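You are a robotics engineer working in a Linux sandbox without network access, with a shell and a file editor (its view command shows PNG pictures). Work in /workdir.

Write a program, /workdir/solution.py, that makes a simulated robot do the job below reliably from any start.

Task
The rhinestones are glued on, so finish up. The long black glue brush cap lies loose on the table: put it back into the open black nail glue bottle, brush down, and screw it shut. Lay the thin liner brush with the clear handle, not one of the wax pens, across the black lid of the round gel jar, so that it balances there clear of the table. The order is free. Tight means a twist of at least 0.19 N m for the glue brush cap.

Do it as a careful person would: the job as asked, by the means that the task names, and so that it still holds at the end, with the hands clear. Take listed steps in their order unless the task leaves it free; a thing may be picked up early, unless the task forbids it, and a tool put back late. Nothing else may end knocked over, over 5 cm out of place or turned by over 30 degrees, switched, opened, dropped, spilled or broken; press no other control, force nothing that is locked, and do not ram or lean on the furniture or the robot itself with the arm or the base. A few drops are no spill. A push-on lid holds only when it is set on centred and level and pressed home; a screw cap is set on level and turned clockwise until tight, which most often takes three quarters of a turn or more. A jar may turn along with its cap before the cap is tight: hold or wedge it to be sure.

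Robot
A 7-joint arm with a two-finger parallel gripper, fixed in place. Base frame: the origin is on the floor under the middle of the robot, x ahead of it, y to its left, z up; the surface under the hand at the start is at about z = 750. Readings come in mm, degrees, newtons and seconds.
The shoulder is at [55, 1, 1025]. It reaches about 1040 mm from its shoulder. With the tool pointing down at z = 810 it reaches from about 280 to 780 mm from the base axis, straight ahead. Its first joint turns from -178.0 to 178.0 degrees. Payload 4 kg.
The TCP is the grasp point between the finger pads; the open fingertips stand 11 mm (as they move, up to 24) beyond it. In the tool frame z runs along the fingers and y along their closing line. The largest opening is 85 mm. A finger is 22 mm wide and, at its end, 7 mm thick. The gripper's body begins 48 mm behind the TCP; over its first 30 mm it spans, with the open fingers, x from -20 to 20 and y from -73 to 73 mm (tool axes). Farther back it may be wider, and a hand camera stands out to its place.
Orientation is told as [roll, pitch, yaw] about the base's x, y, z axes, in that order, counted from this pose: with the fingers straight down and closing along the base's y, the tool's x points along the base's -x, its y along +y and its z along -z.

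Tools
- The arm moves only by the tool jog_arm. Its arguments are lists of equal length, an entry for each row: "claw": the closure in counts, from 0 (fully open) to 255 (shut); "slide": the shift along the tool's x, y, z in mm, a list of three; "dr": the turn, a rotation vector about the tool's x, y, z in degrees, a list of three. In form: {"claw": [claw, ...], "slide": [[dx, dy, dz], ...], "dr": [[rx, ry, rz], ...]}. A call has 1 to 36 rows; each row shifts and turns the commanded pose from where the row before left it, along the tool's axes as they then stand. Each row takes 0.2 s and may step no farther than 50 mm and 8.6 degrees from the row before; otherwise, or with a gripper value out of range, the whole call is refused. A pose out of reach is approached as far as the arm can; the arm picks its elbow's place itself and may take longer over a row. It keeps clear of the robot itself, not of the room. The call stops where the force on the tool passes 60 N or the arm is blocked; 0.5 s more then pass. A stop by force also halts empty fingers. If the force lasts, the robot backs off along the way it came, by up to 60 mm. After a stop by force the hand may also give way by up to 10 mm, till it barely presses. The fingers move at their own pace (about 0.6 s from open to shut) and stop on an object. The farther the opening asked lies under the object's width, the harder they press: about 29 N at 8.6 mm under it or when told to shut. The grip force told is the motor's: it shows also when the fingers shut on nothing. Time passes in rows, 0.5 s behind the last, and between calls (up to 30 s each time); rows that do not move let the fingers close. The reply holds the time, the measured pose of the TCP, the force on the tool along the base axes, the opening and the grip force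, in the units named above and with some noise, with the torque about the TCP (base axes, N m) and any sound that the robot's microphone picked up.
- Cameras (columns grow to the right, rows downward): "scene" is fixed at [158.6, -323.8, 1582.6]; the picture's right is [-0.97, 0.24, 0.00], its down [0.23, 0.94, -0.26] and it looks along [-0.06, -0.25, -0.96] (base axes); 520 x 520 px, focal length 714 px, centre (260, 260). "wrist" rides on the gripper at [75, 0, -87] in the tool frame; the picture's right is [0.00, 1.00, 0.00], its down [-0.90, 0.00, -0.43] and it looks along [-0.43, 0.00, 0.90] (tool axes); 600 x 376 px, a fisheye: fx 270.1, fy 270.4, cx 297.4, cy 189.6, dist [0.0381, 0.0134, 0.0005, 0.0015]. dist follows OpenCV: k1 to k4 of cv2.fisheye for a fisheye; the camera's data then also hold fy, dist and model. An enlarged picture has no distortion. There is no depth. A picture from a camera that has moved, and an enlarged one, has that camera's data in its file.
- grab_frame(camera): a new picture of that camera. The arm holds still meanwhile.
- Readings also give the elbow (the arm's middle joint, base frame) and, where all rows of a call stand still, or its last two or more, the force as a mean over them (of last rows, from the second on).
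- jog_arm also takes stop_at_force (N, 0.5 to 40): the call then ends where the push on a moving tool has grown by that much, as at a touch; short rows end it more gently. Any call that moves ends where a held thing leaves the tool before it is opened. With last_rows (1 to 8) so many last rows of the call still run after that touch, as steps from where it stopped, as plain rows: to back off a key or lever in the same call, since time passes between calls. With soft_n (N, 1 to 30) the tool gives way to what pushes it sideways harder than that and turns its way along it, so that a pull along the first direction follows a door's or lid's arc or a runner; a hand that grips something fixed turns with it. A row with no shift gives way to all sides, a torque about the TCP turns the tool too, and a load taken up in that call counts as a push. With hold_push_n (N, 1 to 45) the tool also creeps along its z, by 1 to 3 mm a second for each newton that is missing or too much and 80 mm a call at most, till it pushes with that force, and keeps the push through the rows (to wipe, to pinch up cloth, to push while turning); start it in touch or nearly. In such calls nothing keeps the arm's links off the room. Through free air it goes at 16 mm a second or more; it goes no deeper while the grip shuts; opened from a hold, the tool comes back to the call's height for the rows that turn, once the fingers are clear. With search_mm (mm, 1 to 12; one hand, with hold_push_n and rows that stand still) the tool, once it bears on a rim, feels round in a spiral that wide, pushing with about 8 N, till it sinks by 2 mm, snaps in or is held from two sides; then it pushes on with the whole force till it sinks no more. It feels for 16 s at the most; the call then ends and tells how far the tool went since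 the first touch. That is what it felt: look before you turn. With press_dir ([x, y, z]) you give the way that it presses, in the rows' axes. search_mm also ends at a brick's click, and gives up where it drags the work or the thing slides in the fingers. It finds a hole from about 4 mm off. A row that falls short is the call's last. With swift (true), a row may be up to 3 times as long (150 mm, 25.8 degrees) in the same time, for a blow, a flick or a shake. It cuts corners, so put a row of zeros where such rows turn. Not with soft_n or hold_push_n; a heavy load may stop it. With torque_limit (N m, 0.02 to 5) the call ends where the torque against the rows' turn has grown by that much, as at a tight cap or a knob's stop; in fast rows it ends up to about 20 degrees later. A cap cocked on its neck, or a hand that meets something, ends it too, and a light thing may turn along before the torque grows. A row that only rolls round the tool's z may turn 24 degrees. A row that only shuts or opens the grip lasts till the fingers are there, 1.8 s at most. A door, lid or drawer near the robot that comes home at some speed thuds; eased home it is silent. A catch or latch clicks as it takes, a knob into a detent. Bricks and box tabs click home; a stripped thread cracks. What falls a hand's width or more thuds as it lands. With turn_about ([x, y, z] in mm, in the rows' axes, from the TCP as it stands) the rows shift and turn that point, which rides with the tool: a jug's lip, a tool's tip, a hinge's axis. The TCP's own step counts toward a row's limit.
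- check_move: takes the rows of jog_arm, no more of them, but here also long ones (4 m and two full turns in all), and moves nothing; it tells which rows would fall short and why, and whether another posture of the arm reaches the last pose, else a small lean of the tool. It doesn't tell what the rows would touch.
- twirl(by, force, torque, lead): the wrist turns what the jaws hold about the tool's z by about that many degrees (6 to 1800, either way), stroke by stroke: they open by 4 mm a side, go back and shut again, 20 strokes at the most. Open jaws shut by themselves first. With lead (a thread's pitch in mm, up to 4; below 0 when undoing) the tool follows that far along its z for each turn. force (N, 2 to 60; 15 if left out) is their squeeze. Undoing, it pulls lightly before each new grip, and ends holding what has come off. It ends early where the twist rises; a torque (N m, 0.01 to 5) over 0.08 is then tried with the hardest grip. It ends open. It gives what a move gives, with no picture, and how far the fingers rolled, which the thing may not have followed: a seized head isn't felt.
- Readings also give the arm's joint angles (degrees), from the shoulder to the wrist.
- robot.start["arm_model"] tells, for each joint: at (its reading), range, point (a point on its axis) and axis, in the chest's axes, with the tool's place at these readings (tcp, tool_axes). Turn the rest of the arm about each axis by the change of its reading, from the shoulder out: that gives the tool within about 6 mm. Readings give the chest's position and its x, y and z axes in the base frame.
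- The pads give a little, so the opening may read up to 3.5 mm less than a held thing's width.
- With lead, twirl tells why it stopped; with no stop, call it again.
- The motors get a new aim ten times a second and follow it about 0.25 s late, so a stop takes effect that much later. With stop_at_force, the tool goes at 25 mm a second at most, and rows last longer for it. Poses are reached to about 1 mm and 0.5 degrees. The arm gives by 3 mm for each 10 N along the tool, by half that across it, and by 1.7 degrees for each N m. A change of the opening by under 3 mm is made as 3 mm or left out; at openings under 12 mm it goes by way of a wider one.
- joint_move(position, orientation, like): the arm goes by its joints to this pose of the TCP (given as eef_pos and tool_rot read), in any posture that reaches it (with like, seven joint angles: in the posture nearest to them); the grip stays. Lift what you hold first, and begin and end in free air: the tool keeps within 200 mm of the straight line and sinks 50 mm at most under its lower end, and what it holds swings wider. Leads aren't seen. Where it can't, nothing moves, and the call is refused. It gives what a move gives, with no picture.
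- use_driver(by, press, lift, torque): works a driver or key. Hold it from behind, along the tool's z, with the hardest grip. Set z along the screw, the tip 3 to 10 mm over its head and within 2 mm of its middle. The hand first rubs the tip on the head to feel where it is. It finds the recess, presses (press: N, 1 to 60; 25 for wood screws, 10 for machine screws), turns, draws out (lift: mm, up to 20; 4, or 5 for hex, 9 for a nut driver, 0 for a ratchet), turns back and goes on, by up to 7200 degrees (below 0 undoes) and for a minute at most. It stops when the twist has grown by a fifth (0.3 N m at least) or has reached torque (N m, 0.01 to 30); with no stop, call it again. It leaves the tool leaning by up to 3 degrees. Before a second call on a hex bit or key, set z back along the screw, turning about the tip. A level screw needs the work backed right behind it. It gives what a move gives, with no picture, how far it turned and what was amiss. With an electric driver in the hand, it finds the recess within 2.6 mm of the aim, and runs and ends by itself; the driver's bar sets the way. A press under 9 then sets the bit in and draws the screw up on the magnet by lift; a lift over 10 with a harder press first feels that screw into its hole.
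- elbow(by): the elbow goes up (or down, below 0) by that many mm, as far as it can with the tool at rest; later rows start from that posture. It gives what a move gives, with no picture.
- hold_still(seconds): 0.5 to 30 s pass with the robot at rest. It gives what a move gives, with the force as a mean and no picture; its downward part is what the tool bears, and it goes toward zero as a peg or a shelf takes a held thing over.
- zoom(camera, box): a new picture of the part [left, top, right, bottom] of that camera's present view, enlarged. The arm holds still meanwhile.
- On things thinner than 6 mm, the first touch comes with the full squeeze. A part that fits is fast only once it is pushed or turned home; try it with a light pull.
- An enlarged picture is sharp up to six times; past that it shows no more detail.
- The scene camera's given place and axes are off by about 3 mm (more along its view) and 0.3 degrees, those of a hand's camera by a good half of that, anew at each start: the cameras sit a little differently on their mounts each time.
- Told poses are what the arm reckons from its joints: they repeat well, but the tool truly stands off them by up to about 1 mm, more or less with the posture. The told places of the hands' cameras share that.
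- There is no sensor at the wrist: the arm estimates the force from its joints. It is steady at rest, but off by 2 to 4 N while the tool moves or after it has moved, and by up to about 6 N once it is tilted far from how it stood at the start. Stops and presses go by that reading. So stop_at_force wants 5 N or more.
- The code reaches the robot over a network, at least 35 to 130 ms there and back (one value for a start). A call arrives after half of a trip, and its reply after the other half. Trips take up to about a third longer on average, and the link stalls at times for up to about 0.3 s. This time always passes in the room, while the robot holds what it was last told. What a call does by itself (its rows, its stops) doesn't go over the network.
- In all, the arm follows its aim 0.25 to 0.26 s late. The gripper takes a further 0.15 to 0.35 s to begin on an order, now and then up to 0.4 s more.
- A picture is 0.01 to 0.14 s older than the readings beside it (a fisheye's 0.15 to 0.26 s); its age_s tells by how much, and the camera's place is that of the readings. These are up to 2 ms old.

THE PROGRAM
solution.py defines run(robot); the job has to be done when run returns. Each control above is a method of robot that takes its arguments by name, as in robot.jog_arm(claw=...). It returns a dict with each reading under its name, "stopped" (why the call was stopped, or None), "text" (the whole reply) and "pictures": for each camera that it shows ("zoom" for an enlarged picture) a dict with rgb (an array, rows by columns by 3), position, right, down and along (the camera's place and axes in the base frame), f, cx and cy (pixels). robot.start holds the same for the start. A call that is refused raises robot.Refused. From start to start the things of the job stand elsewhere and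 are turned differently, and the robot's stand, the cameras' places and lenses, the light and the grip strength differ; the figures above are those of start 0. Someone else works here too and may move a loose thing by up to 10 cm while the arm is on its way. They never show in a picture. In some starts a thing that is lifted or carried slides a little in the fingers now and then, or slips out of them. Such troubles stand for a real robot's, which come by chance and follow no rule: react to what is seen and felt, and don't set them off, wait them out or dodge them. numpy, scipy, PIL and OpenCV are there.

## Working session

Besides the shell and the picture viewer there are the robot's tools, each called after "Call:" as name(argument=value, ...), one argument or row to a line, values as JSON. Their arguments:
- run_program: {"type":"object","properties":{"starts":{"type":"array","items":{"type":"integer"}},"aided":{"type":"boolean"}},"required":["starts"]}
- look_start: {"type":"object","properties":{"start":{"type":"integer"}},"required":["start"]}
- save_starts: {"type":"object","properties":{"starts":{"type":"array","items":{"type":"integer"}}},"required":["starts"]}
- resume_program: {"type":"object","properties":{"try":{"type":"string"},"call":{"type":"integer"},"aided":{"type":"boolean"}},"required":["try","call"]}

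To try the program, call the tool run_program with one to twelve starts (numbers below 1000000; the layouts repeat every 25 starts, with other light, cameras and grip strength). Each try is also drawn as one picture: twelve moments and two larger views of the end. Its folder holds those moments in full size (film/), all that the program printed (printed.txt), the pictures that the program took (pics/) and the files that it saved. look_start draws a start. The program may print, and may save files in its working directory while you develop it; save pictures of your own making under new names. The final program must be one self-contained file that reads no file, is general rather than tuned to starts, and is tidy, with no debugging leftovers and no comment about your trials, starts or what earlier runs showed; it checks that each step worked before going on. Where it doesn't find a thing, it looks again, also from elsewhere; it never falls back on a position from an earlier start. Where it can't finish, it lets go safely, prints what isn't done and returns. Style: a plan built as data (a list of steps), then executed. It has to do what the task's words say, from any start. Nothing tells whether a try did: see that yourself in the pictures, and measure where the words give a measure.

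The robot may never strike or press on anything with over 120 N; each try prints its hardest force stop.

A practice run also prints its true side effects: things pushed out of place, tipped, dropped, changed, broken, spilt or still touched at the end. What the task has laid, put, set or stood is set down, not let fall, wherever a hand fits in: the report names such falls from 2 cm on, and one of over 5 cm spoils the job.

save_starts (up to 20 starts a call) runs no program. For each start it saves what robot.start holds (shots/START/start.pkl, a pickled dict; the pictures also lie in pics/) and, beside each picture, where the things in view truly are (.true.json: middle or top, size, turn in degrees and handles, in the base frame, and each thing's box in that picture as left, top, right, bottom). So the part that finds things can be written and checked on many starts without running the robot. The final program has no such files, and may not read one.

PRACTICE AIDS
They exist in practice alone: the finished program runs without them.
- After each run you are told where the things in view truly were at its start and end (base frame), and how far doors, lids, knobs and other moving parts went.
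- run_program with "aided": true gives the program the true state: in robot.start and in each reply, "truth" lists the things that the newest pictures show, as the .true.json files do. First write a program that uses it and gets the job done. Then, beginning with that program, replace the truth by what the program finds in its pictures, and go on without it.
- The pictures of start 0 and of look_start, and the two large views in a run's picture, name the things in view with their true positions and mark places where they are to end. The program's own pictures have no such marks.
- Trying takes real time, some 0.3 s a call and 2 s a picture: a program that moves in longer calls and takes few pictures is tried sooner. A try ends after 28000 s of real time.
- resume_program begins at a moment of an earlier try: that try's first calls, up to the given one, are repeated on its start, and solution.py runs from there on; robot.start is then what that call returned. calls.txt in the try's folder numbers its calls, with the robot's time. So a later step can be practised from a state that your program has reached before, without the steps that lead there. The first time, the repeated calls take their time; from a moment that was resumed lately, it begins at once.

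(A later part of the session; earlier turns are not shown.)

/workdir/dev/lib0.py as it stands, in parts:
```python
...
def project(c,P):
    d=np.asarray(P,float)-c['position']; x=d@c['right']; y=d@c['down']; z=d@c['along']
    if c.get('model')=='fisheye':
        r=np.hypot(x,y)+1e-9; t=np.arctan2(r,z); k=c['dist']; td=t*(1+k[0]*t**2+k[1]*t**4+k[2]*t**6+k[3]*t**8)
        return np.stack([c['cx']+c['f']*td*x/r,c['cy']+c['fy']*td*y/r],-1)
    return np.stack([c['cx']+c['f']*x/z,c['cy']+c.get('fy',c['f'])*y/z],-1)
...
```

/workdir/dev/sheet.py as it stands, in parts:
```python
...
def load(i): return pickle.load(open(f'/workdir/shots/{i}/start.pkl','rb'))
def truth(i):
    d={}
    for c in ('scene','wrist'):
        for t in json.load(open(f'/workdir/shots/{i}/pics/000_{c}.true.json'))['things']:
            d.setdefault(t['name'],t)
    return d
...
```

```bash
cd /workdir; ls; ls dev runs; cat dev/lib0.py; cat dev/kin_.py; cat dev/sheet.py
```

```text
dev
pics
runs
shots
solution.py
start0
dev:
e1.py
e10.py
e11.py
e12.py
e2.py
e3.py
e4.py
e5.py
e6.py
e7.py
e8.py
e9.py
kin.py
kin_.py
lib0.py
list.txt
m.png
mont.py
sheet.py
sheet0.png
sheet1.png
sheet2.png

runs:
002_start1
004_start0
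005_start0
006_start0
007_start0
008_start0
009_start0
010_start0
011_start0
012_start0
013_start0
014_start0
015_start0
016_start0
017_start0
018_start0
019_start0
import numpy as np, cv2, pickle, os
from scipy.spatial.transform import Rotation as Rot
R0=np.diag([-1.,1,-1])
def rot_of(rpy): return Rot.from_euler('xyz',rpy,degrees=True).as_matrix()@R0
def rpy_of(R): return Rot.from_matrix(R@R0).as_euler('xyz',degrees=True)
def rv(v): return Rot.from_rotvec(np.asarray(v,float),degrees=True).as_matrix()
def down(yaw): return rot_of([0,0,yaw])
class Arm:
    def __init__(s,robot):
        s.r=robot; s.claw=0; s.take(robot.start); s.n=0; s.cp=s.p.copy(); s.cR=s.R.copy()
    def take(s,o):
        s.o=o
        if 'eef_pos' in o:
            s.p=np.array(o['eef_pos'],float); s.R=rot_of(o['tool_rot'])
        return o
    def rows(s,p,R,step=40,ang=8):
        d=np.asarray(p,float)-s.cp; w=Rot.from_matrix(s.cR.T@R).as_rotvec(degrees=True)
        n=max(1,int(np.ceil(max(np.linalg.norm(d)/step,np.linalg.norm(w)/ang))))
        sl=[];dr=[];Rc=s.cR
        for i in range(n):
            sl.append((Rc.T@d/n).tolist()); dr.append((w/n).tolist()); Rc=Rc@rv(w/n)
        return sl,dr
    def go(s,p,R=None,step=40,ang=8,**k):
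        R=s.cR if R is None else R
        sl,dr=s.rows(p,R,step,ang)
        for i in range(0,len(sl),36):
            o=s.take(s.r.jog_arm(claw=[s.claw]*len(sl[i:i+36]),slide=sl[i:i+36],dr=dr[i:i+36],**k))
            if o['stopped']: break
        s.cp,s.cR=(s.p.copy(),s.R.copy()) if o['stopped'] else (np.array(p,float),R)
        print('go',np.round(p,1),'err',np.round(s.p-p,2),np.round(Rot.from_matrix(s.R@R.T).as_rotvec(degrees=True),2),'F',o['contact_force'],'gap',o['finger_gap'],o['stopped'],'q',o['joint angles'])
        return o
    def grip(s,c,n=1):
        s.claw=int(c); o=s.take(s.r.jog_arm(claw=[s.claw]*n,slide=[[0,0,0]]*n,dr=[[0,0,0]]*n))
        print('grip',c,o['finger_gap'],o['gripper_force'],o['contact_force']); return o
def project(c,P):
    d=np.asarray(P,float)-c['position']; x=d@c['right']; y=d@c['down']; z=d@c['along']
    if c.get('model')=='fisheye':
        r=np.hypot(x,y)+1e-9; t=np.arctan2(r,z); k=c['dist']; td=t*(1+k[0]*t**2+k[1]*t**4+k[2]*t**6+k[3]*t**8)
        return np.stack([c['cx']+c['f']*td*x/r,c['cy']+c['fy']*td*y/r],-1)
    return np.stack([c['cx']+c['f']*x/z,c['cy']+c.get('fy',c['f'])*y/z],-1)
def zoom_at(robot,cam,name,P,half):
    u,v=project(cam,P); h,w=cam['rgb'].shape[:2]
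    u=np.clip(u,half,w-half); v=np.clip(v,half,h-half)
    o=robot.zoom(camera=name,box=[int(u-half),int(v-half),int(u+half),int(v+half)])
    return o
def T(o,name):
    for t in o['truth']:
        if t['name']==name: return t

def claw_for(gap): return int(np.clip(round(255-gap*3.0),0,255))
def jm(a,p,R,like=None):
    k={} if like is None else {'like':[float(x) for x in like]}
    o=a.take(a.r.joint_move(position=[float(x) for x in p],orientation=[float(x) for x in rpy_of(R)],**k))
    a.cp=np.array(p,float); a.cR=R
    print('jm',np.round(p,1),'err',np.round(a.p-p,2),np.round(Rot.from_matrix(a.R@R.T).as_rotvec(degrees=True),2),o['stopped'],o['joint angles'],o['contact_force'])
    return o
def travel(a,k,p,R,q=None):
    p=np.asarray(p,float); q0=np.array(a.o['joint angles'])
    q=k.ik(p,R,q0) if q is None else q
    p0,R0_=k.fk(q0)[:2]; p1,R1=k.fk(q)[:2]
    pts=[]
    for t in np.linspace(0,1,200):
        pp,RR=k.fk(q0+(q-q0)*t)[:2]
        pp=pp+(a.cp-p0)*(1-t)+(p-p1)*t; pp[2]=max(pp[2],min(a.cp[2],p[2]))
        pts.append((pp,RR))
    pts[-1]=(p,R)
    sl=[];dr=[];cp,cR=a.cp,a.cR
    for i,(pp,RR) in enumerate(pts):
        w=Rot.from_matrix(cR.T@RR).as_rotvec(degrees=True)
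        if i==len(pts)-1 or np.linalg.norm(pp-cp)>30 or np.linalg.norm(w)>6.5:
            sl.append((cR.T@(pp-cp)).tolist()); dr.append(w.tolist()); cp,cR=pp,RR
    for i in range(0,len(sl),36):
        o=a.take(a.r.jog_arm(claw=[a.claw]*len(sl[i:i+36]),slide=sl[i:i+36],dr=dr[i:i+36]))
    a.cp,a.cR=p,R
    print('travel',len(sl),np.round(p,1),'err',np.round(a.p-p,2),np.round(Rot.from_matrix(a.R@R.T).as_rotvec(degrees=True),2),o['stopped'],o['joint angles'],np.round(q),o['contact_force'])
def wz(robot,P,half):
    w=robot.grab_frame(camera='wrist')['pictures']['wrist']; return zoom_at(robot,w,'wrist',P,half)
def show(o):
    print('    ',' | '.join(str(t['name'][:6])+' '+' '.join(str(v) for k,v in t.items() if k not in('box','size','name')) for t in o['truth'] if 'glue' in t['name']))

def brief(o):
    skip=('time','tool_rot','elbow','chest','joint angles','mean f')
    print('; '.join(l for l in o['text'].split('\n') if not l.startswith(skip)))
def sync(a):
    a.cp=a.p.copy(); a.cR=a.R.copy()
def rel(o):
    c=T(o,'glue brush cap'); b=T(o,'nail glue bottle')
    if not c or not b: return None
    return 'rel',(c['yaw']-b['yaw'])%360,'b',b['centre'][:2],b['yaw'],b['tilt'],'cap',c['yaw'],c['foot_top_z']
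import io,contextlib
def quiet(f,*x,**k):
    with contextlib.redirect_stdout(io.StringIO()): return f(*x,**k)
def press(a,xy,yaw,F,n=4):
    for i in range(n):
        f=a.o['contact_force'][2]; 
        p=a.cp+np.r_[np.array(xy)-a.p[:2],-(F-f)*0.68]
        R=down(yaw)@a.R.T@a.cR
        quiet(a.go,p,R,step=6)
        if i>0 and abs(a.o['contact_force'][2]-F)<1.2: break
def settle(a,p,R):
    quiet(a.go,p,R); sync(a); quiet(a.go,p,R)
import numpy as np
from scipy.spatial.transform import Rotation as Rot
def turn(axis,deg):
    a=np.radians(deg); x,y,z=axis; K=np.array([[0,-z,y],[z,0,-x],[-y,x,0]])
    return np.eye(3)+np.sin(a)*K+(1-np.cos(a))*K@K
def wrap(a): return (np.asarray(a)+180)%360-180
class Kin:
    def __init__(s,start):
        m=start['arm_model']; C=np.array(start['chest axes']).T; c=np.array(start['chest position'])
        s.at=np.array(m['at']); s.lim=np.array(m['range'])
        s.pt=np.array(m['point'])@C.T+c; s.ax=np.array(m['axis'])@C.T; s.ax/=np.linalg.norm(s.ax,axis=1)[:,None]
        s.tcp=C@np.array(m['tcp'])+c; s.R=C@np.array(m['tool_axes']).T
        t,s.Rz,P,A=s.fk(np.zeros(7))
        s.S=np.r_[P[0,:2],P[1,2]]; s.l1=P[3,2]-P[1,2]; s.l2=P[5,2]-P[3,2]; s.l3=t[2]-P[5,2]
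        s.sg=np.sign(A.sum(1))
    def fk(s,q):
        R=np.eye(3); t=np.zeros(3); P=[];A=[]
        for i in range(7):
            P.append(R@s.pt[i]+t); A.append(R@s.ax[i])
            Q=turn(s.ax[i],q[i]-s.at[i]); t=t+R@(s.pt[i]-Q@s.pt[i]); R=R@Q
        return R@s.tcp+t,R@s.R,np.array(P),np.array(A)
    def postures(s,p,R,swivels=(0,-20,20,-40,40,-60,60)):
        W=p-R[:,2]*s.l3; d=W-s.S; L=np.linalg.norm(d); d/=L
        c=(s.l1**2+L*L-s.l2**2)/(2*s.l1*L); out=[]
        if abs(c)>=1: return out
        up=np.array([0,0,1.])-d*d[2]; up/=np.linalg.norm(up); Z=[0,0,1];Y=[0,1,0]
        for sw in swivels:
            u=d*c+np.sqrt(1-c*c)*(turn(d,sw)@up); f=(W-s.S-u*s.l1)/s.l2
            a1=np.degrees(np.arctan2(u[1],u[0])); a2=np.degrees(np.arccos(u[2])); M=turn(Z,a1)@turn(Y,a2); v=M.T@f
            a3=np.degrees(np.arctan2(v[1],v[0])); a4=np.degrees(np.arccos(v[2])); M=M@turn(Z,a3)@turn(Y,a4); N=M.T@R@s.Rz.T
            a5=np.degrees(np.arctan2(N[1,2],N[0,2])); a6=np.degrees(np.arccos(np.clip(N[2,2],-1,1))); a7=np.degrees(np.arctan2(N[2,1],-N[2,0]))
            for w in ((a5,a6,a7),(a5+180,-a6,a7+180)):
                q=wrap(np.array([a1,a2,a3,a4,*w])*s.sg)
                m=min((q-s.lim[:,0]).min(),(s.lim[:,1]-q).min())
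                if m>0: out.append((sw,m,q))
        return out
    def ik(s,p,R,q0):
        c=s.postures(np.asarray(p,float),R)
        if not c: return None
        return min(c,key=lambda e:abs(e[0])+3*max(0,15-e[1])+0.1*np.abs(e[2]-q0).sum())[2]
import pickle, json, numpy as np, cv2
def load(i): return pickle.load(open(f'/workdir/shots/{i}/start.pkl','rb'))
def truth(i):
    d={}
    for c in ('scene','wrist'):
        for t in json.load(open(f'/workdir/shots/{i}/pics/000_{c}.true.json'))['things']:
            d.setdefault(t['name'],t)
    return d
if __name__=='__main__':
    for k in range(3):
        ims=[]
        for i in range(k*9,k*9+9):
            im=load(i)['pictures']['scene']['rgb'][...,::-1].copy()
            im=cv2.resize(im,(520,520))
            cv2.putText(im,str(i),(5,25),0,0.9,(0,255,255),2)
            ims.append(im)
        cv2.imwrite(f'dev/sheet{k}.png',np.vstack([np.hstack(ims[r*3:r*3+3]) for r in range(3)]))
    for i in range(40):
        s=load(i); t=truth(i); sc=s['pictures']['scene']
        print(i,s['eef_pos'],s['tool_rot'],'cam',sc['position'],sc['f'],sc['rgb'].shape, 'chest',s['chest position'])
        for n in ('nail glue bottle','glue brush cap','liner brush','builder gel jar','gel jar lid','primer bottle'):
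            x=t.get(n)
            print('    ',n,x and (x['centre'],x['size'],x['yaw'],x['tilt'],x['foot_top_z']))
```

```bash
cd /workdir; cat dev/e4.py; echo ------; cat dev/e10.py; echo ------; cat dev/e11.py; echo ------; cat dev/e12.py; ls runs/019_start0 runs/019_start0/pics
```

```text
def run(robot):
    a=Arm(robot); s=robot.start; k=Kin(s); sc=s['pictures']['scene']
    b=np.array(T(s,'nail glue bottle')['centre']); c=np.array(T(s,'glue brush cap')['centre'])
    ax=np.array([-0.01,1,0.]); ax/=np.linalg.norm(ax)
    ph=np.radians(15)
    z=np.sin(ph)*ax+np.cos(ph)*np.array([0,0,-1.]); x=-np.cos(ph)*ax+np.sin(ph)*np.array([0,0,-1.]); y=np.cross(z,x); R=np.c_[x,y,z]
    g=c+ax*(-47.5+18); 
    low=24.1*np.cos(ph)+11*np.sin(ph)-1
    tz=751.2+low
    p=g-z*((tz-759)/np.cos(ph)); p[2]=tz
    a.grip(claw_for(32))
    travel(a,k,p+[0,0,80],R)
    a.go(p+[0,0,15]); a.go(p,step=5,stop_at_force=8)
    a.grip(255)
    at=a.R.T@ax; gt=a.R.T@(g-a.p); print('in hand',at,gt)
    a.go(p+[0,0,80]); a.go(p+[-20,80,150])
    az=np.array([0.5,-0.866,0])
    z=az*np.cos(ph)+np.array([0,0,-1])*np.sin(ph); x=az*np.sin(ph)+np.array([0,0,1])*np.cos(ph); R2=np.c_[x,np.cross(z,x),z]
    tip=gt+at*77
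    p2=np.array([b[0],b[1],807+4])-R2@tip
    travel(a,k,p2+[0,0,60],R2)
    a.go(p2); a.go(p2)
    wz(robot,[b[0],b[1],830],60)
    show(zoom_at(robot,sc,'scene',[b[0],b[1],830],45))
    for d in (14,30,40,46,52,58,64):
        o=a.go(p2-[0,0,d],step=3,stop_at_force=6)
        show(zoom_at(robot,sc,'scene',[b[0],b[1],830],45)); print(o['text'][-300:] if o['stopped'] else '')
        if o['stopped']: break
    wz(robot,[b[0],b[1],830],60)
    a.grip(claw_for(24)); show(zoom_at(robot,sc,'scene',[b[0],b[1],830],45))
    a.grip(claw_for(40))
    a.go(a.cp-R2[:,2]*50,step=10); show(wz(robot,[b[0],b[1],810],70))
    a.go(a.cp+[0,0,80])
    travel(a,k,[b[0],b[1],920],down(0))
    show(wz(robot,[b[0],b[1],830],50))
------
GAP=0
def run(robot):
    a=Arm(robot); s=pickle.load(open('/workdir/shots/0/start.pkl','rb')); k=Kin(s); sc=s['pictures']['scene']
    a.claw=165; c=[241,-568]
    look=lambda: zoom_at(robot,sc,'scene',[c[0],c[1],830],45)
    P=np.array([c[0],c[1],885.])
    a.go(P,down(130)); sync(a); a.go(P,down(130)); a.grip(claw_for(GAP))
    a.go(P-[0,0,8])
    for d in (11,13,16,20,24,28,32,36,40):
        o=a.go(P-[0,0,d])
        if o['contact_force'][2]>44: break
    for i in range(4):
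        o=a.go(a.cp,a.cR@rv([0,0,15]),ang=2.5)
        print(rel(wz(robot,[c[0],c[1],845],50)))
    a.go(P,step=5)
    print(rel(look()))
------
def run(robot):
    a=Arm(robot); s=pickle.load(open('/workdir/shots/0/start.pkl','rb')); k=Kin(s); sc=s['pictures']['scene']
    a.claw=135; c=[234,-561]
    look=lambda: zoom_at(robot,sc,'scene',[c[0],c[1],830],45)
    a.go([234,-561,900],down(135)); sync(a)
    lim=0.1; log=[]
    for stroke in range(9):
        F=[24,24,24,24,24,12,12,24,24][stroke]
        yaw=265
        settle(a,[*c,880],down(yaw)); settle(a,[*c,845],down(yaw)); quiet(a.grip,255)
        z0=a.p[2]; res=[]
        while yaw>-10:
            press(a,c,yaw,F); f=a.o['contact_force'][2]
            o=a.take(robot.jog_arm(claw=[255]*8,slide=[[0,0,0]]*8,dr=[[0,0,2.5]]*8,torque_limit=lim))
            st=bool(o['stopped']); res.append(f"{lim:.2f}{'S' if st else '-'}")
            log.append((stroke,F,f,lim,st,a.p[2],o['wrist_torque'][2]))
            if st: sync(a)
            else: a.cR=a.cR@rv([0,0,20])
            y=rpy_of(a.R)[2]; yaw+=(y-yaw+180)%360-180
            lim=max(0.02,lim+(0.02 if st else -0.02))
        press(a,c,yaw,1); quiet(a.grip,165); sync(a); quiet(a.go,a.p+[0,0,40]); sync(a)
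        o=look(); print(stroke,F,' '.join(res),rel(o)); c=T(o,'nail glue bottle')['centre'][:2] if T(o,'nail glue bottle') else c
        quiet(a.go,a.p,down(120))
    pickle.dump(log,open('log.pkl','wb'))
------
def run(robot):
    a=Arm(robot); s=robot.start; k=Kin(s); sc=s['pictures']['scene']
    l=T(s,'liner brush'); c=np.array(l['centre']); j=np.array(T(s,'gel jar lid')['centre'])
    P=np.array([260,-560,950.]); xv=(sc['position']-P); xv/=np.linalg.norm(xv)
    zv=np.array([0.5,-0.8,0]); zv-=xv*(zv@xv); zv/=np.linalg.norm(zv)
    a.go(a.p+[200,0,0])
    Rp=np.c_[xv,np.cross(zv,xv),zv]
    travel(a,k,P,Rp); out=[]
    for g in (18,26,36,0):
        a.grip(claw_for(g))
        o=zoom_at(robot,sc,'scene',P-zv*60,110); out.append((a.p,a.R,o['pictures']['zoom'],a.o['finger_gap']))
    pickle.dump(out,open('prof.pkl','wb'))
    a.grip(claw_for(24))
    R=down(l['yaw'])
    travel(a,k,[c[0],c[1],880],R)
    wz(robot,c,130)
    a.go([c[0],c[1],782]); a.go([c[0],c[1],765],step=3,stop_at_force=6); a.go(a.cp+[0,0,1.2]); a.grip(255)
    z0=a.p[2]
    a.go([c[0],c[1],860]); o=wz(robot,a.p,130); print(T(o,'liner brush'))
    a.go([j[0],j[1],860],down(0)); a.go([j[0],j[1],z0+45+5]); a.go([j[0],j[1],z0+45-8],step=2,stop_at_force=6)
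    print(T(zoom_at(robot,sc,'scene',j,70),'liner brush'))
    a.go(a.cp+[0,0,0.6])
    a.grip(claw_for(14)); print(T(wz(robot,j,100),'liner brush'))
    a.grip(claw_for(24)); a.go(a.cp+[0,0,60],step=8)
    for i in range(4):
        print(T(zoom_at(robot,sc,'scene',j,70),'liner brush')); robot.hold_still(seconds=10)
    wz(robot,j,100)
runs/019_start0:
calls.txt
film
film.png
pics
printed.txt
prof.pkl
solution.py

runs/019_start0/pics:
000_scene.json
000_scene.png
000_wrist.json
000_wrist.png
005_zoom.json
005_zoom.png
007_zoom.json
007_zoom.png
009_zoom.json
009_zoom.png
012_zoom.json
012_zoom.png
016_wrist.json
016_wrist.png
017_zoom.json
017_zoom.png
024_wrist.json
024_wrist.png
025_zoom.json
025_zoom.png
030_zoom.json
030_zoom.png
033_wrist.json
033_wrist.png
034_zoom.json
034_zoom.png
038_zoom.json
038_zoom.png
041_zoom.json
041_zoom.png
044_zoom.json
044_zoom.png
047_zoom.json
047_zoom.png
050_wrist.json
050_wrist.png
051_zoom.json
051_zoom.png
```

```bash
cd /workdir; cat dev/mont.py; P=runs/019_start0/pics; python3 dev/mont.py dev/m.png 4 400 $P/005_zoom.png $P/007_zoom.png $P/009_zoom.png $P/012_zoom.png $P/017_zoom.png $P/025_zoom.png $P/034_zoom.png $P/051_zoom.png
```

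```text
import sys,cv2,numpy as np
def mont(files,out,cols=4,size=400):
    ims=[]
    for f in files:
        im=cv2.imread(f) if isinstance(f,str) else f
        s=size/max(im.shape[:2]); im=cv2.resize(im,None,fx=s,fy=s,interpolation=cv2.INTER_AREA if s<1 else cv2.INTER_CUBIC)
        c=np.zeros((size,size,3),np.uint8); c[:im.shape[0],:im.shape[1]]=im[:size,:size]
        if isinstance(f,str): cv2.putText(c,f.split('/')[-1][:-4],(3,14),0,0.45,(0,255,255),1)
        ims.append(c)
    while len(ims)%cols: ims.append(np.zeros((size,size,3),np.uint8))
    cv2.imwrite(out,np.vstack([np.hstack(ims[i:i+cols]) for i in range(0,len(ims),cols)]))
if __name__=='__main__':
    mont(sys.argv[4:],sys.argv[1],int(sys.argv[2]),int(sys.argv[3]))
```

View /workdir/dev/m.png

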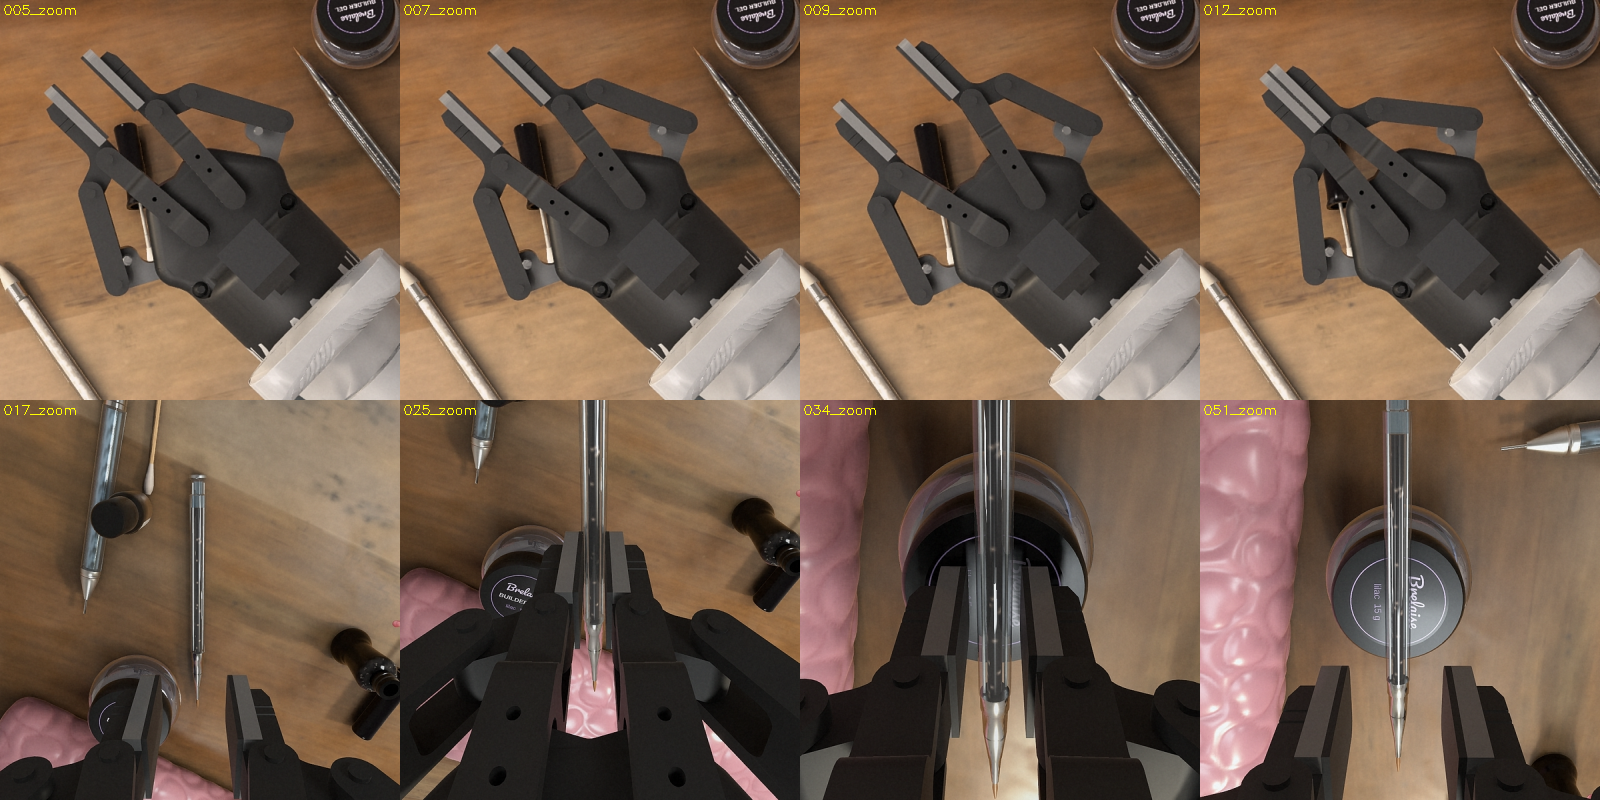

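```bash
cd /workdir; cat > dev/prof.py <<'E'
import sys; sys.path.insert(0,'dev')
from lib0 import *
out=pickle.load(open('runs/019_start0/prof.pkl','rb'))
ims=[]
for p,R,c,g in out:
    ys=np.arange(-80,80,0.25); zs=np.arange(35,-125,-0.25)
    Y,Z=np.meshgrid(ys,zs)
    P=p+Y[...,None]*R[:,1]+Z[...,None]*R[:,2]
    uv=project(c,P).astype(np.float32)
    im=cv2.remap(c['rgb'][...,::-1].copy(),uv[...,0],uv[...,1],cv2.INTER_LINEAR)
    im=cv2.convertScaleAbs(im,alpha=1.5)
    for y in range(-80,81,10):
        cv2.line(im,(int((y+80)*4),0),(int((y+80)*4),640),(0,255,255) if y==0 else (120,120,0),1); cv2.putText(im,str(y),(int((y+80)*4)+1,10),0,0.35,(255,255,255))
    for z in range(30,-125,-10):
        cv2.line(im,(0,int((35-z)*4)),(640,int((35-z)*4)),(0,255,255) if z==0 else (120,120,0),1); cv2.putText(im,str(z),(0,int((35-z)*4)),0,0.35,(255,255,255))
    cv2.putText(im,str(g),(500,40),0,1,(0,0,255),2)
    ims.append(im)
cv2.imwrite('dev/m.png',np.vstack([np.hstack(ims[:2]),np.hstack(ims[2:])]))
E
python3 dev/prof.py
```

```text
(no output)
```

View /workdir/dev/m.png

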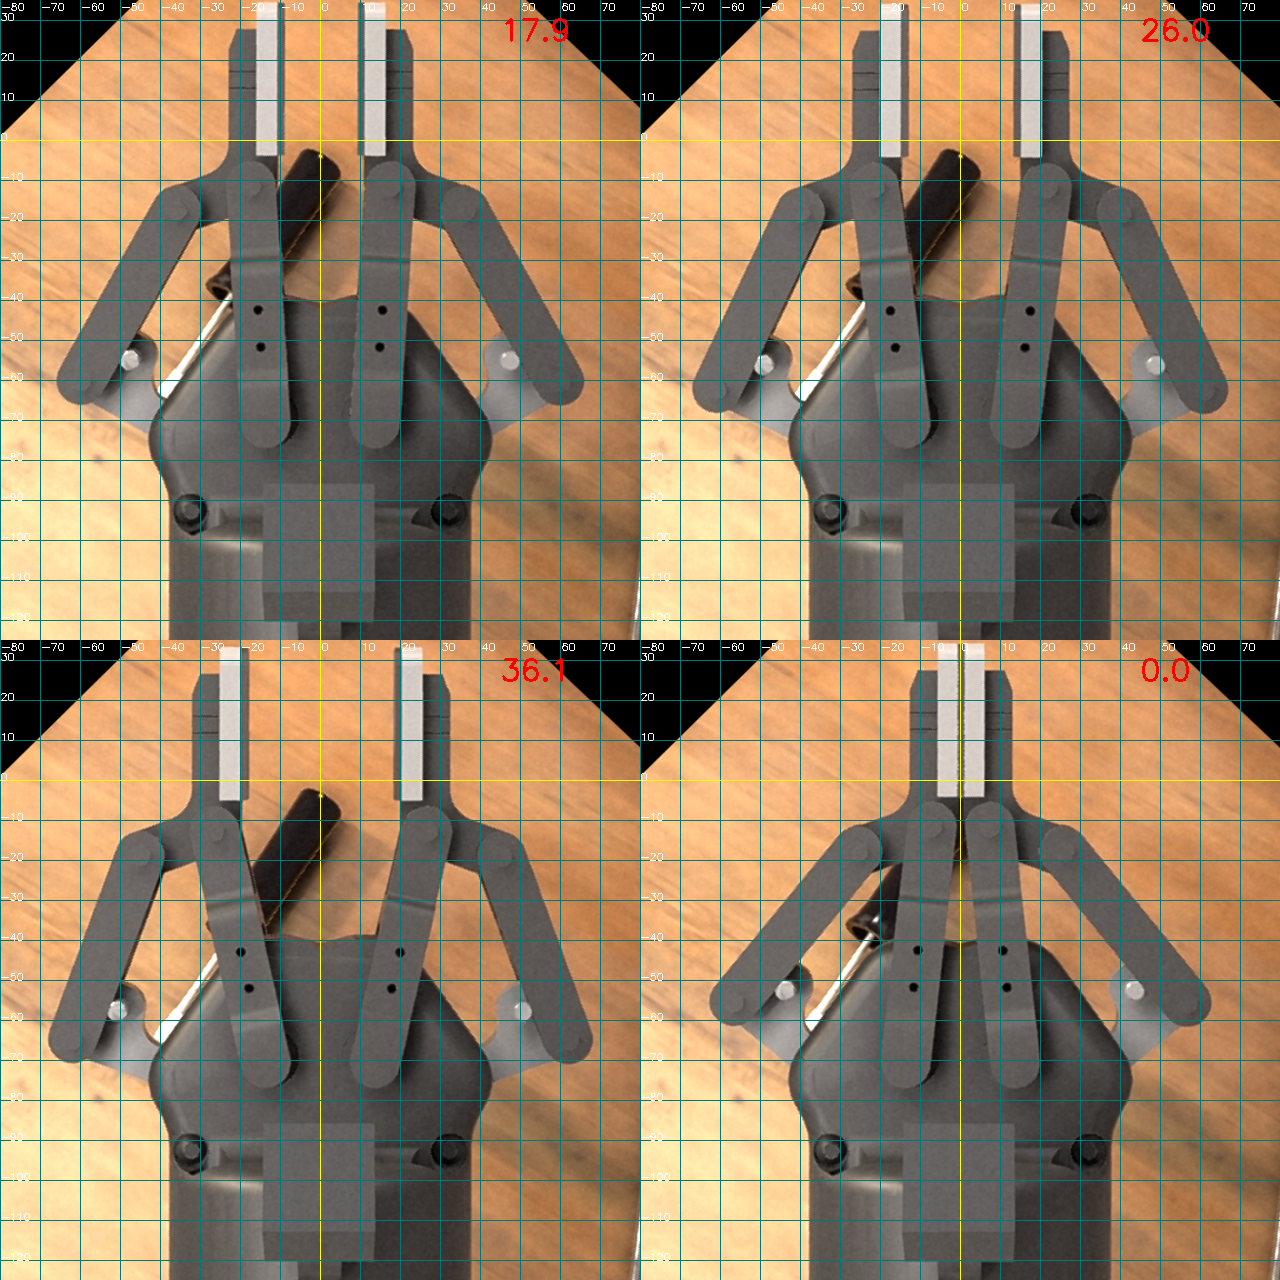

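View /workdir/dev/sheet0.png

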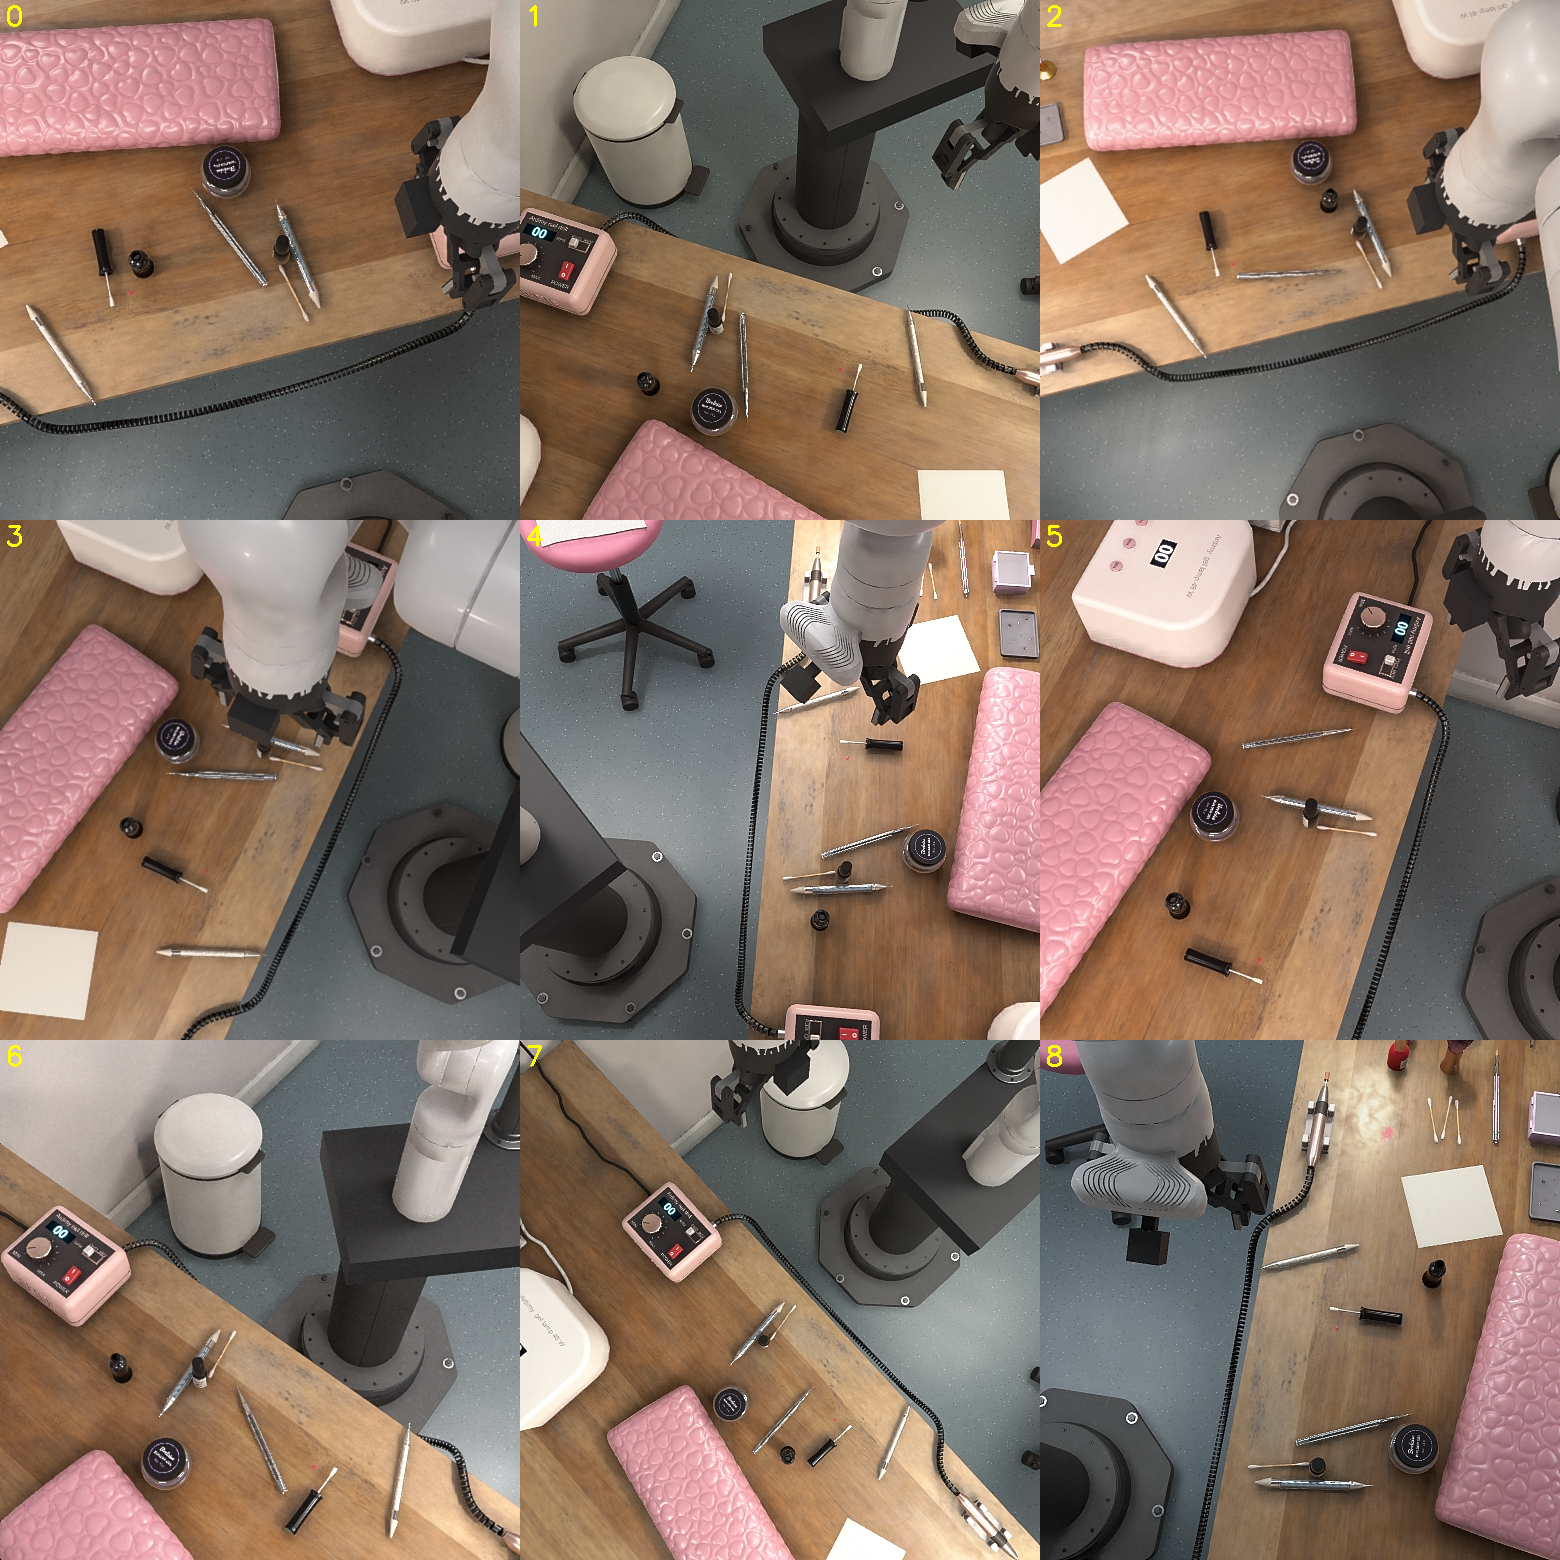

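```bash
cd /workdir; cat > dev/lay.py <<'E'
import sys; sys.path.insert(0,'dev')
from sheet import *
for i in range(25):
    s=load(i); t=truth(i); sc=s['pictures']['scene']
    c=t['glue brush cap']; b=t['nail glue bottle']; l=t['liner brush']; j=t['gel jar lid']
    cc=np.array(c['centre'][:2]); jj=np.array(j['centre'][:2]); d=cc-jj
    th=np.arctan2(d[1],d[0])-np.arctan2(79,164); M=np.array([[np.cos(th),np.sin(th)],[-np.sin(th),np.cos(th)]])
    f=lambda p:np.round(M@(np.array(p[:2])-jj)).astype(int)
    pol=lambda p:(int(np.hypot(p[0]-60,p[1])),int(np.degrees(np.arctan2(p[1],p[0]-60))))
    print(i,'th',round(np.degrees(th)),'b-c',f(b['centre'])-f(c['centre']),'b',f(b['centre']),'l',f(l['centre']),round(l['yaw']-np.degrees(th)),'tcp',f(s['eef_pos']),s['eef_pos'][2],'S',f([60,0]),'cam',f(sc['position']),round(sc['position'][2]),round(sc['f']),'pol c',pol(cc),'b',pol(b['centre']),'l',pol(l['centre']),'j',pol(jj),'tcp',pol(s['eef_pos']),b['foot_top_z'])
E
python3 dev/lay.py
```

```text
0 th 0 b-c [-43   8] b [121  87] l [15 72] -67 tcp [-156  188] 988.0 S [-56 646] cam [ 43 322] 1583 714 pol c (608, -68) b (586, -72) l (578, -82) j (648, -85) tcp (469, -102) [750.0, 807.0]
1 th 45 b-c [-260  -74] b [-96   5] l [15 71] -67 tcp [220 302] 1037.2 S [ 24 653] cam [ 129 -108] 1599 621 pol c (591, -31) b (659, -55) l (582, -46) j (653, -47) tcp (401, -16) [750.0, 807.0]
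2 th 0 b-c [-176  -18] b [-12  61] l [ 63 147] 168 tcp [-88 192] 1015.4 S [ 44 646] cam [ 93 319] 1620 631 pol c (579, -78) b (587, -95) l (499, -87) j (647, -93) tcp (473, -106) [750.0, 807.0]
3 th 0 b-c [-32 -81] b [132  -2] l [15 72] -67 tcp [ -3 141] 1066.2 S [ -6 596] cam [170 205] 1612 635 pol c (544, -71) b (613, -77) l (524, -87) j (596, -89) tcp (454, -89) [750.0, 807.0]
4 th 45 b-c [-273   61] b [-109  140] l [14 72] -67 tcp [116 134] 1016.6 S [-27 603] cam [-223  187] 1622 614 pol c (557, -25) b (470, -55) l (533, -40) j (603, -42) tcp (490, -28) [750.0, 807.0]Traceback (most recent call last):
  File "/workdir/dev/lay.py", line 5, in <module>
    c=t['glue brush cap']; b=t['nail glue bottle']; l=t['liner brush']; j=t['gel jar lid']
      ~^^^^^^^^^^^^^^^^^^
KeyError: 'glue brush cap'
```

```bash
cd /workdir; python3 - <<'E'
import sys; sys.path.insert(0,'dev')
from sheet import *
for i in range(40):
    t=truth(i)
    miss=[n for n in('glue brush cap','nail glue bottle','liner brush','gel jar lid') if n not in t]
    if miss: print(i,miss)
print(json.dumps(json.load(open('shots/5/pics/000_scene.true.json')))[:3000])
s=load(5); print(s.keys()); print({k:v for k,v in s['pictures']['scene'].items() if k!='rgb'})
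E
```

```text
5 ['glue brush cap']
7 ['glue brush cap']
10 ['glue brush cap']
15 ['glue brush cap']
23 ['glue brush cap']
27 ['glue brush cap']
28 ['glue brush cap']
35 ['glue brush cap']
39 ['glue brush cap']
{"time_s": 0.0, "things": [{"name": "nail glue bottle", "centre": [656.0, -327.0, 778.0], "size": [27.0, 27.0, 57.0], "yaw": 91.0, "tilt": 0, "foot_top_z": [750.0, 807.0], "box": [125, 372, 151, 400]}, {"name": "liner brush", "centre": [427.0, -471.0, 755.0], "size": [154.0, 9.0, 9.0], "yaw": 164.0, "tilt": 0, "foot_top_z": [750.0, 759.0], "box": [203, 208, 317, 230]}, {"name": "gel jar lid", "centre": [574.0, -410.0, 789.0], "size": [51.0, 51.0, 13.0], "yaw": 45.0, "tilt": 0, "foot_top_z": [782.0, 795.0], "box": [151, 271, 194, 314]}, {"name": "direction slider", "centre": [292.0, -490.0, 825.0], "handles": [[292.0, -490.0, 826.0]], "moves": "slides", "axis": [0.71, 0.71, 0.0], "now": 0.0, "shut_open": [0.0, 14.0], "box": [345, 135, 355, 146]}, {"name": "drill power switch", "centre": [326.0, -513.0, 822.0], "handles": [[327.0, -513.0, 826.0]], "moves": "turns", "axis": [-0.71, -0.71, 0.0], "pivot": [326.0, -513.0, 821.0], "now": -13.0, "shut_open": [-13.0, 13.0], "box": [307, 131, 328, 144]}, {"name": "speed dial", "centre": [283.0, -554.0, 826.0], "handles": [[283.0, -554.0, 827.0]], "moves": "turns", "axis": [0.0, 0.0, -1.0], "pivot": [283.0, -554.0, 820.0], "now": 0.0, "shut_open": [0.0, 270.0], "box": [320, 87, 346, 112]}, {"name": "primer brush cap", "centre": [465.0, -360.0, 787.0], "size": [16.0, 16.0, 62.0], "yaw": 53.0, "tilt": 0, "foot_top_z": [756.0, 818.0], "box": [265, 278, 278, 297]}, {"name": "nail drill control box", "centre": [286.0, -527.0, 785.0], "size": [135.0, 115.0, 70.0], "yaw": 45.0, "tilt": 0, "foot_top_z": [750.0, 820.0], "box": [282,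 72, 393, 194]}, {"name": "cotton swab", "centre": [429.0, -329.0, 752.0], "size": [74.0, 5.0, 5.0], "yaw": 147.0, "tilt": 0, "foot_top_z": [750.0, 755.0], "box": [277, 305, 337, 316]}, {"name": "primer bottle", "centre": [465.0, -360.0, 774.0], "size": [20.0, 20.0, 49.0], "yaw": 53.0, "tilt": 0, "foot_top_z": [750.0, 799.0], "box": [263, 288, 279, 309]}, {"name": "blue wax pen", "centre": [452.0, -373.0, 756.0], "size": [145.0, 12.0, 12.0], "yaw": 142.0, "tilt": 0, "foot_top_z": [750.0, 762.0], "box": [221, 275, 332, 301]}, {"name": "builder gel jar", "centre": [574.0, -410.0, 770.0], "size": [61.0, 58.0, 40.0], "yaw": 45.0, "tilt": 0, "foot_top_z": [750.0, 790.0], "box": [150, 278, 200, 322]}, {"name": "coiled cord", "centre": [436.0, -208.0, 678.0], "corners": [[702.0, -26.0, 766.0], [242.0, -411.0, 755.0], [260.0, -457.0, 766.0], [702.0, -26.0, 766.0]], "top_z": 766.0, "box": [311, 171, 411, 520]}]}
dict_keys(['stopped', 'text', 'time', 'eef_pos', 'tool_rot', 'contact_force', 'wrist_torque', 'finger_gap', 'gripper_force', 'joint angles', 'elbow', 'chest position', 'chest axes', 'pictures', 'arm_model'])
{'position': array([ 607.6,  -97.6, 1613.2]), 'right': array([-0.9043,  0.4268,  0.    ]), 'down': array([ 0.3943,  0.8356, -0.3825]), 'along': array([-0.1633, -0.3459, -0.924 ]), 'f': 714.3, 'cx': 260.0, 'cy': 260.0, 'age_s': 0.027}
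```

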